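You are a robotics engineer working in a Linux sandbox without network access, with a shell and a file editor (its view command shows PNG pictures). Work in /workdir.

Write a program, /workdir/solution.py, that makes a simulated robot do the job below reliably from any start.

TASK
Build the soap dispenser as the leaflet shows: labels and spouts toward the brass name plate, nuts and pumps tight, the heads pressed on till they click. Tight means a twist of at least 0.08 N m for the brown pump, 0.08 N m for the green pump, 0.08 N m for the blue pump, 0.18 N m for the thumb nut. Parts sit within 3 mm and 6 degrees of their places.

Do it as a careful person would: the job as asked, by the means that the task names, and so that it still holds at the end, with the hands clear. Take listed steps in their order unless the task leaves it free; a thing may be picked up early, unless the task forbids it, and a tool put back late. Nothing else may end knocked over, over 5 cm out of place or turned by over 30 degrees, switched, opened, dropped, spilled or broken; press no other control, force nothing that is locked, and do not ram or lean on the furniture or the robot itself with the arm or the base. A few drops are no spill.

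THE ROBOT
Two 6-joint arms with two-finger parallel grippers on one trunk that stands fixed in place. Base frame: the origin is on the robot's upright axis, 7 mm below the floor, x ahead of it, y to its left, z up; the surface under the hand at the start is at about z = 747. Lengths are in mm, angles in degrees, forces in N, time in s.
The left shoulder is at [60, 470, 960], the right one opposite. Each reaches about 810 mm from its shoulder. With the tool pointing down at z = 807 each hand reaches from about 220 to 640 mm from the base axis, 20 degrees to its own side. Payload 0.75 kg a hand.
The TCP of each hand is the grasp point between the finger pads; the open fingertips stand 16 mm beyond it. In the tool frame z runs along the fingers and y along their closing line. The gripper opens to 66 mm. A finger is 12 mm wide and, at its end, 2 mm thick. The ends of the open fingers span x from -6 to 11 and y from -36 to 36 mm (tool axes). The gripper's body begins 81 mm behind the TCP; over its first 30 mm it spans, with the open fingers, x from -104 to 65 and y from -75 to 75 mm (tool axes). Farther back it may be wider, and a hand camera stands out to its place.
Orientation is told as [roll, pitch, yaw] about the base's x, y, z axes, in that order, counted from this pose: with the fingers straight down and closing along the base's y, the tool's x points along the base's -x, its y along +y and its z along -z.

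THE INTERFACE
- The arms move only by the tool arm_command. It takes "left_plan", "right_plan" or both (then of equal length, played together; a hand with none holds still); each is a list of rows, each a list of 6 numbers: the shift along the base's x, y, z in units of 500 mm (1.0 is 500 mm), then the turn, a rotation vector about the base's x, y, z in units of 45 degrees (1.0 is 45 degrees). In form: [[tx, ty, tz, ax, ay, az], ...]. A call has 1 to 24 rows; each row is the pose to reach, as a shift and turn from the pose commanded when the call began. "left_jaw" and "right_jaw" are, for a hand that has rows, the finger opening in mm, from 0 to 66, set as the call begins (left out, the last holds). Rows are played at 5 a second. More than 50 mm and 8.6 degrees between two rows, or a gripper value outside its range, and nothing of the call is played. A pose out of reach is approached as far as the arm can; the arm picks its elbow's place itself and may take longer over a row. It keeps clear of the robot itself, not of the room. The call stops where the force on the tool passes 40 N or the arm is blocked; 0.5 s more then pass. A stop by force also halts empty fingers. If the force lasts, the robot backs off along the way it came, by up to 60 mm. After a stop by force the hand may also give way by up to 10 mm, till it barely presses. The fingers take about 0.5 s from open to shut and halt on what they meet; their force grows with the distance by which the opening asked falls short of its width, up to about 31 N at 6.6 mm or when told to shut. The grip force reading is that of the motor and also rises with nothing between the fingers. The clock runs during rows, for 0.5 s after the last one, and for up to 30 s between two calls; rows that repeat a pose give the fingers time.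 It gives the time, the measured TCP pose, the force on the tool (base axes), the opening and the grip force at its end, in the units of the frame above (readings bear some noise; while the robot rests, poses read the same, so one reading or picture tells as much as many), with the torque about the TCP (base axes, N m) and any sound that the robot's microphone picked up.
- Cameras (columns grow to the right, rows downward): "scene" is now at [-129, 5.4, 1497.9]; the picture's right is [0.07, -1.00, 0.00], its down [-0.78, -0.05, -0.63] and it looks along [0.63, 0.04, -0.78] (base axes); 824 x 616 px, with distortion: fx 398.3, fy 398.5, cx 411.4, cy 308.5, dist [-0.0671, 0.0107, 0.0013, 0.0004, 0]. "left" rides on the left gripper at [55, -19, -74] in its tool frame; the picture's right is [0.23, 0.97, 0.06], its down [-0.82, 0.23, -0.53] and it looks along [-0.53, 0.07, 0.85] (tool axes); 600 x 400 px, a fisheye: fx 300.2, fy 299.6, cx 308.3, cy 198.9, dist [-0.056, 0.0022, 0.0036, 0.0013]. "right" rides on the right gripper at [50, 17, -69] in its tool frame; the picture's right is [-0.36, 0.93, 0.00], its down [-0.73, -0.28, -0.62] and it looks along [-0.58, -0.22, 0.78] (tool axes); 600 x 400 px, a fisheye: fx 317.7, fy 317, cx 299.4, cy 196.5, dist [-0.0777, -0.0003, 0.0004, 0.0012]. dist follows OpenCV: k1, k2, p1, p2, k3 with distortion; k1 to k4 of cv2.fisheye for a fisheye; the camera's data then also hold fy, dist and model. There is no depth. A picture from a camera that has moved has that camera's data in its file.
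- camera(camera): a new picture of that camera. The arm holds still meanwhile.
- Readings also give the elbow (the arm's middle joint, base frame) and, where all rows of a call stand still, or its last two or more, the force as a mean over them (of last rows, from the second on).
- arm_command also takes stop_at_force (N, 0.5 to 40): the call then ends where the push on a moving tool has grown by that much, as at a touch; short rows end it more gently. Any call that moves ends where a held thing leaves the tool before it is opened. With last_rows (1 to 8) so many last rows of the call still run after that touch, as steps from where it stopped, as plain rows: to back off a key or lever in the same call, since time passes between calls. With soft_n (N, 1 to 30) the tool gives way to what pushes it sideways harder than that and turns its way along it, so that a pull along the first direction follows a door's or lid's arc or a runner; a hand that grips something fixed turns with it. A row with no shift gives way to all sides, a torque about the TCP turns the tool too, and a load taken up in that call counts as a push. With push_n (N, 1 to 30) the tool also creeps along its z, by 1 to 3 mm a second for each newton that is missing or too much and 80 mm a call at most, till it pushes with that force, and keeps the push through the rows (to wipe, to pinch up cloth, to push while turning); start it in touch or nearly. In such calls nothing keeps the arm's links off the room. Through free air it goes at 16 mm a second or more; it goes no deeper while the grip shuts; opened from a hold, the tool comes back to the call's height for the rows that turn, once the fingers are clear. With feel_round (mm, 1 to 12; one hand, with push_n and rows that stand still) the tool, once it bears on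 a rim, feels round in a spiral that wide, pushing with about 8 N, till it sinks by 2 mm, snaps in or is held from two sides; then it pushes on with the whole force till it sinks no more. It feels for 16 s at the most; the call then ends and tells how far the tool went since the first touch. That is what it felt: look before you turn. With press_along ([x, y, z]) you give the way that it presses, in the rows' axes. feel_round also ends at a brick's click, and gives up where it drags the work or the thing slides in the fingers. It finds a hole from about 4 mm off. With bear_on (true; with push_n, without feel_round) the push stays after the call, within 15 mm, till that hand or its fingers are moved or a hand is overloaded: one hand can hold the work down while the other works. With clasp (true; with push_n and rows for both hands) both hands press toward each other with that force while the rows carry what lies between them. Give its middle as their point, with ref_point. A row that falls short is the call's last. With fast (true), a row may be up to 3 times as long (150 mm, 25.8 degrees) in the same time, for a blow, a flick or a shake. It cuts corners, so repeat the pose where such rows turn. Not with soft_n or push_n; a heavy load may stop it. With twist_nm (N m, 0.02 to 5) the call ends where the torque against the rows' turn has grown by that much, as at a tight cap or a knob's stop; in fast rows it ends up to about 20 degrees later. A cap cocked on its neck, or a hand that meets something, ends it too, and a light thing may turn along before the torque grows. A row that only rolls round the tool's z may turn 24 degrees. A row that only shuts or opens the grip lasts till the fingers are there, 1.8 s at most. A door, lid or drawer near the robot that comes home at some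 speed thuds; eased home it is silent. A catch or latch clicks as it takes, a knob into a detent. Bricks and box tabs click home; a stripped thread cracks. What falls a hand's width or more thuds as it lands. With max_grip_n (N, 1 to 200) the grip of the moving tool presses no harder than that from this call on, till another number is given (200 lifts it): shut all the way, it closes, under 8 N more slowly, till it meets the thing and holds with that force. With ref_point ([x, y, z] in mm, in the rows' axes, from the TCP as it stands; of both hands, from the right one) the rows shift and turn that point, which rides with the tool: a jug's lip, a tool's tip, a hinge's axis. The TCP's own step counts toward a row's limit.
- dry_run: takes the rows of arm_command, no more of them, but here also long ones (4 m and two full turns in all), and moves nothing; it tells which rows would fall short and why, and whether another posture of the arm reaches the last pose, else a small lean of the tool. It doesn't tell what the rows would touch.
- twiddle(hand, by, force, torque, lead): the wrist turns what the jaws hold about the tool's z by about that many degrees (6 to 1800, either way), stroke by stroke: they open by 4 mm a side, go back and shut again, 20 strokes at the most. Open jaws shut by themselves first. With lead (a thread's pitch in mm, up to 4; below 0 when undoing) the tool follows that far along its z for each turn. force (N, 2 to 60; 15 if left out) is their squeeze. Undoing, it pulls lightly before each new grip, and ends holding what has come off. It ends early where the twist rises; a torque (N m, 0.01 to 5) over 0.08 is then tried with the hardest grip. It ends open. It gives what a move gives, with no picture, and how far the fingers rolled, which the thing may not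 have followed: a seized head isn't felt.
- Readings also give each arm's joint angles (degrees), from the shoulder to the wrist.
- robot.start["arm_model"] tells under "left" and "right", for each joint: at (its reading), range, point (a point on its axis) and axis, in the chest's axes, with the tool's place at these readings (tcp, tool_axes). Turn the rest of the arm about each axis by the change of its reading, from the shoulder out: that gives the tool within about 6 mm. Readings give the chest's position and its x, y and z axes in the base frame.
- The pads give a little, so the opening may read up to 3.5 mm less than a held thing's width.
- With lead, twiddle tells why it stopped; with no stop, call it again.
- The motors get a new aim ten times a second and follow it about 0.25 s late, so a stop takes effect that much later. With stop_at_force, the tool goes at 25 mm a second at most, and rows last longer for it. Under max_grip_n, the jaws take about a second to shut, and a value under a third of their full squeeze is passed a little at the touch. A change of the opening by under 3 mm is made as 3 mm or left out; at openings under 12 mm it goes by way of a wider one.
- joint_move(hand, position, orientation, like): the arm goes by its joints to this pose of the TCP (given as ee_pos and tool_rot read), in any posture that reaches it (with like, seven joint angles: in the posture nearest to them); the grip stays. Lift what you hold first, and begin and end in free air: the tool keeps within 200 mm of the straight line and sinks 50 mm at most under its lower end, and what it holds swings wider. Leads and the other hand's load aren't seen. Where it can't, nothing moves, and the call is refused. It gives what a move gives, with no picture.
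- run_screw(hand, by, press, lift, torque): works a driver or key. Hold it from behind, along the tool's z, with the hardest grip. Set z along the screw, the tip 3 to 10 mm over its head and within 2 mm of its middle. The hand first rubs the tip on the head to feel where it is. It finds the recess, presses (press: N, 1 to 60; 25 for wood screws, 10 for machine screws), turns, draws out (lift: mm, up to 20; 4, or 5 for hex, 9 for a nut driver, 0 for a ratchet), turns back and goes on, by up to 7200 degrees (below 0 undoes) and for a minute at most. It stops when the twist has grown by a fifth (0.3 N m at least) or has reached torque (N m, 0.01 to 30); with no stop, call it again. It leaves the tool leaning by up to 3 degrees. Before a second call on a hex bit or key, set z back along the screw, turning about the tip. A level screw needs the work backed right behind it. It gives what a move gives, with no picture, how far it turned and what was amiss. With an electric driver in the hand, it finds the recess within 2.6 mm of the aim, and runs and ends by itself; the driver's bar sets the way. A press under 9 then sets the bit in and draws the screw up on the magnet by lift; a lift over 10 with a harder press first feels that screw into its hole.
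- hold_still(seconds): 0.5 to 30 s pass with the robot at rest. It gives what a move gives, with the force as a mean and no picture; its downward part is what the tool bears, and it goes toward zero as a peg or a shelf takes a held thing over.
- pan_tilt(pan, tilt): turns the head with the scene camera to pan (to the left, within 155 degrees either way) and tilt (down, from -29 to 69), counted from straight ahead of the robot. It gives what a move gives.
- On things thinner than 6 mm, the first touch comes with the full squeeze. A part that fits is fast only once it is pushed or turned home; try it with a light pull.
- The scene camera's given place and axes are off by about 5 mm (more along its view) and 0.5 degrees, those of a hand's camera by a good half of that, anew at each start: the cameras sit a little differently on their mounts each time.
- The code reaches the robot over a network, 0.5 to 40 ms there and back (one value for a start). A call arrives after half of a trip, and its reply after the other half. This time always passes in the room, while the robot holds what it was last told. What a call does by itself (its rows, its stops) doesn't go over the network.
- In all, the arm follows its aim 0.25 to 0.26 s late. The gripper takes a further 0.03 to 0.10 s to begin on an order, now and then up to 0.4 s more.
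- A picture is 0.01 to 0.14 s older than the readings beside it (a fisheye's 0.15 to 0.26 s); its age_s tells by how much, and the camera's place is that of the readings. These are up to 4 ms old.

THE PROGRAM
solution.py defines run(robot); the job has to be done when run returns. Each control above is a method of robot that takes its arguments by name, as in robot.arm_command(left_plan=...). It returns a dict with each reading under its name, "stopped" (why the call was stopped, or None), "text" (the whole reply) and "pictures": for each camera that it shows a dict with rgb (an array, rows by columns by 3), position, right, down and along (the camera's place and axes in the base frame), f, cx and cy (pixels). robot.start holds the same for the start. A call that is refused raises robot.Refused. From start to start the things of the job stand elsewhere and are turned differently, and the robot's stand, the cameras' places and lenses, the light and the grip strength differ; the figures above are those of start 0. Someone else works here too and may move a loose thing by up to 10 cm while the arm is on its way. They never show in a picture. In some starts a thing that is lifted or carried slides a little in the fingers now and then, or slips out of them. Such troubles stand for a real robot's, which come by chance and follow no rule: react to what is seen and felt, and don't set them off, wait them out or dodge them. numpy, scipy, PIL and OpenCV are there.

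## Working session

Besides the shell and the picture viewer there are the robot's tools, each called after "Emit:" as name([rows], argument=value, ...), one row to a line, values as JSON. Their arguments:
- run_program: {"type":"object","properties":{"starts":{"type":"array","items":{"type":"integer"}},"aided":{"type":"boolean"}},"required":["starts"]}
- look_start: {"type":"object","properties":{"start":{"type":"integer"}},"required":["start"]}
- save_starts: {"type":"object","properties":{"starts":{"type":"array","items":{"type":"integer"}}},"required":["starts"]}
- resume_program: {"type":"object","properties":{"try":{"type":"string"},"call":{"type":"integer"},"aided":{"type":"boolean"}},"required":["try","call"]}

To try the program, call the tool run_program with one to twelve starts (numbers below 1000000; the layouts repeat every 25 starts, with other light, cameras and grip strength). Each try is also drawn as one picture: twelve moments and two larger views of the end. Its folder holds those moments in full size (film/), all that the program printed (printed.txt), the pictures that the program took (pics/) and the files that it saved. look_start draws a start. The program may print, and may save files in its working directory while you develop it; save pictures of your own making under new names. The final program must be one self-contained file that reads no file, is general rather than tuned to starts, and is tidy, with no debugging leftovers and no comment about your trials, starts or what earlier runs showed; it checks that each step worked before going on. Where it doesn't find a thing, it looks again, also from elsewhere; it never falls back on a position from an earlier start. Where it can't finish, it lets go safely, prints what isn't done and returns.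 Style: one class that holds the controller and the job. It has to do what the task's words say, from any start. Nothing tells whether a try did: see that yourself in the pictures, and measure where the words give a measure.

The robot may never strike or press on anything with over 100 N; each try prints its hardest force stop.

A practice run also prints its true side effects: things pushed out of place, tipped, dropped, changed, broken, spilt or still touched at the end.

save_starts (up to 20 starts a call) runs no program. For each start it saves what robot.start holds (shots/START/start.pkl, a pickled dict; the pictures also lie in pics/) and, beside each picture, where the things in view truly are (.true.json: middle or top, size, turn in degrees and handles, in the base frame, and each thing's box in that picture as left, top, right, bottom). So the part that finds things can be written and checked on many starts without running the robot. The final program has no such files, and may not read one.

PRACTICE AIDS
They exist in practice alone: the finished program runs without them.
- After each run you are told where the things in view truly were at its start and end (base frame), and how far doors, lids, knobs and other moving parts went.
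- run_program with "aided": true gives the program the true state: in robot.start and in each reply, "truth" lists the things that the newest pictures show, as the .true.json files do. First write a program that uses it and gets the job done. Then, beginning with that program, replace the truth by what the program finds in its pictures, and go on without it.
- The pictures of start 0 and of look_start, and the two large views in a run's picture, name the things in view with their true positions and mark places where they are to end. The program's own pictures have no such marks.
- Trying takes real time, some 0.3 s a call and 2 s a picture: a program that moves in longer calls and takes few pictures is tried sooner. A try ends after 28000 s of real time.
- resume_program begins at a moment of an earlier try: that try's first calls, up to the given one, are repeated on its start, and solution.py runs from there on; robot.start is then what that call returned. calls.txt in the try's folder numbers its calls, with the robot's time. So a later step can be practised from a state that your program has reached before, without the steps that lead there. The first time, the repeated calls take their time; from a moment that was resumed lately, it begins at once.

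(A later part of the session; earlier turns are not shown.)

```bash
cd /workdir; cmp solution.py keep/solution_064.py && echo same; wc -l solution.py; python3 -m py_compile solution.py && echo compiles; grep -nE "open\(|imwrite|pickle|truth|np\.load|np\.save|\.save\(" solution.py | head; grep -nE "^class |^def |^import |^from " solution.py; ls | head -50; ls -dt */ | head; ls -dt tries/* runs/* 2>/dev/null | head -15
```

```text
same
2451 solution.py
compiles
10:from copy import copy
11:from functools import reduce
12:from types import SimpleNamespace as Record
14:import cv2
15:import numpy as np
16:from scipy.spatial import ConvexHull
17:from scipy.spatial.transform import Rotation
24:def without(things, others):
28:def altered(record, **changes):
34:def length(vector):
38:def unit(vector):
42:def shift(position):
48:def turn(axis, angle=1.0):
57:def invert(pose):
61:def carry(pose, points):
68:def nudge(pose, step):
75:def gap(goal, pose):
81:def leverage(parent, pose, pivot):
89:def heading(vector):
93:def slant(vector):
98:def grid(*axes):
111:def forward(joints):
120:def inverse(tool):
134:def jacobian(joints):
140:def headroom(joints):
145:def through(corners):
156:def refined(path, times):
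162:def friction(joints):
171:def give(joints, force):
176:def commanded(joints, lag):
189:def shape(edges=(), skin=(), solids=()):
195:def join(*parts):
200:def moved(body, pose):
209:def placed(solids, pose, grow=0.0):
213:def thinned(body, count):
221:def rows(points, *columns):
226:def spread(start, end, spacing):
234:def edge(start, end, face, other, radius=0, kind=CREASE):
242:def circle(count):
246:def rim(centre, radius, up=1, rounding=0, kind=SILHOUETTE):
253:def ring(height, radius, slopes=(0, 90)):
261:def crease(*where):
266:def solid(normals, points):
271:def block(low, high, paint, rounding=0, kind=CREASE):
293:def rod(x, low, high, radius, paint, rounding=0, kind=SILHOUETTE):
311:def knob(foot, height, radius, chamfer, ribs, paint):
319:def bore(radius):
325:def repaint(body, low, high, paint):
331:def bare(body):
335:def finger(side):
350:def make_base():
368:def make_bottle(paint):
374:def make_bar():
382:def make_pump(paint):
389:def make_head(paint):
394:def make_nut():
398:def make_stand():
406:def make_leaflet():
420:def camera_pose(picture):
427:def make_view(picture):
435:def project(view, points):
448:def rays(view, pixels):
455:def inside(view, pixels):
461:def sample(image, pixels):
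469:def cells(view, pixels):
476:def hidden(solids, eye, points):
488:def sight(view, solids, points, normals):
497:def outline(edges, eye):
510:def visible(view, body, pose, screens):
525:def footprint(skin, eye):
532:def trace(view, edges, pose):
541:def match(view, pixels, normals, reach):
555:def slopes(view, points, pixels, normals, pivot):
581:def tints(colours):
585:def appraise(view, table_tint, deck_contrast):
608:def likeness(view, body, paint, poses):
622:def colouring(view, body, poses, paint=None):
630:def climb(score, poses, jitter, random, own_axes=False):
643:def edge_pull(view, edges, pose, reach):
658:def fit_edges(view, body, pose, expected, doubt, screens, credit=0):
672:def extent(view, body, pose):
677:def agreement(view, body, pose, credit):
688:def share(view, part, whole, pose):
694:def marking(view, thing, pose, screens):
718:def blank(view, bodies):
730:def in_area(thing, points):
739:def grazing(view, points):
745:def strikes(view, thing, heights, random):
757:def painted(thing):
761:def scorer(views, thing, body):
772:def resting(view, thing, body, rests, screens, random, count=12000):
791:def tumbled(views, thing, ground, supports, random, count=20000):
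830:def hand_balls(opening):
835:def hull(thing, pose):
841:def clearance(solids, points):
848:def strain(joints):
855:def grips(width, yaws, tilts, z, x=(0,), y=(0,), cost=0, leans=(0,), play=14, leeway=4,
869:def across(limit, middle=0):
902:def pinches(thing):
917:def grounded(body, poses):
922:def departure(thing, pose, other):
929:def fitting(gates, rise, yaws, rest, slip, depth=6.5, fall=0, pitch=0, torque=0):
960:class Dispenser:
2450:def run(robot):
__pycache__
bs
build.sh
cams.py
crop.py
dev
drop.sh
dry.sh
ds
e
ex
final.py
keep
lg
lq
main.py
mk.sh
mont.py
pc.py
pics
pt
rt
runs
shots
show.sh
sm
solution.py
src
start0
syn.sh
tab.py
v
__pycache__/
runs/
keep/
dev/
ex/
v/
src/
shots/
pics/
start0/
runs/064_start256
runs/064_start252
runs/064_start257
runs/064_start251
runs/064_start258
runs/064_start254
runs/064_start253
runs/064_start255
runs/064_start260
runs/064_start259
runs/063_start249
runs/063_start250
runs/063_start247
runs/063_start240
runs/063_start245
```

```bash
cd /workdir; ls runs/064_start251; for d in runs/064_start*; do echo "== $d"; cat $d/printed.txt | tail -12; grep -ciE "thud|crack" $d/calls.txt; done
```

```text
calls.txt
film
film.png
pics
printed.txt
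solution.py
== runs/064_start251
The dispenser is built.
0
== runs/064_start252
Trouble: the lock bar won't go in
The dispenser is built.
0
== runs/064_start253
The dispenser is built.
0
== runs/064_start254
Trouble: the brown pump isn't where it was
The dispenser is built.
0
== runs/064_start255
Trouble: the green bottle isn't where it was
Trouble: the blue pump isn't where it was
The dispenser is built.
0
== runs/064_start256
Trouble: the green pump won't go in
Trouble: the green pump won't go in
Trouble: the right hand has come down on something
Trouble: the right hand has come down on something
The dispenser is built.
0
== runs/064_start257
The dispenser is built.
0
== runs/064_start258
The dispenser is built.
0
== runs/064_start259
Trouble: the blue pump isn't where it was
The dispenser is built.
0
== runs/064_start260
Trouble: the green pump isn't where it was
Trouble: the right hand can't reach its goal
The dispenser is built.
0
```

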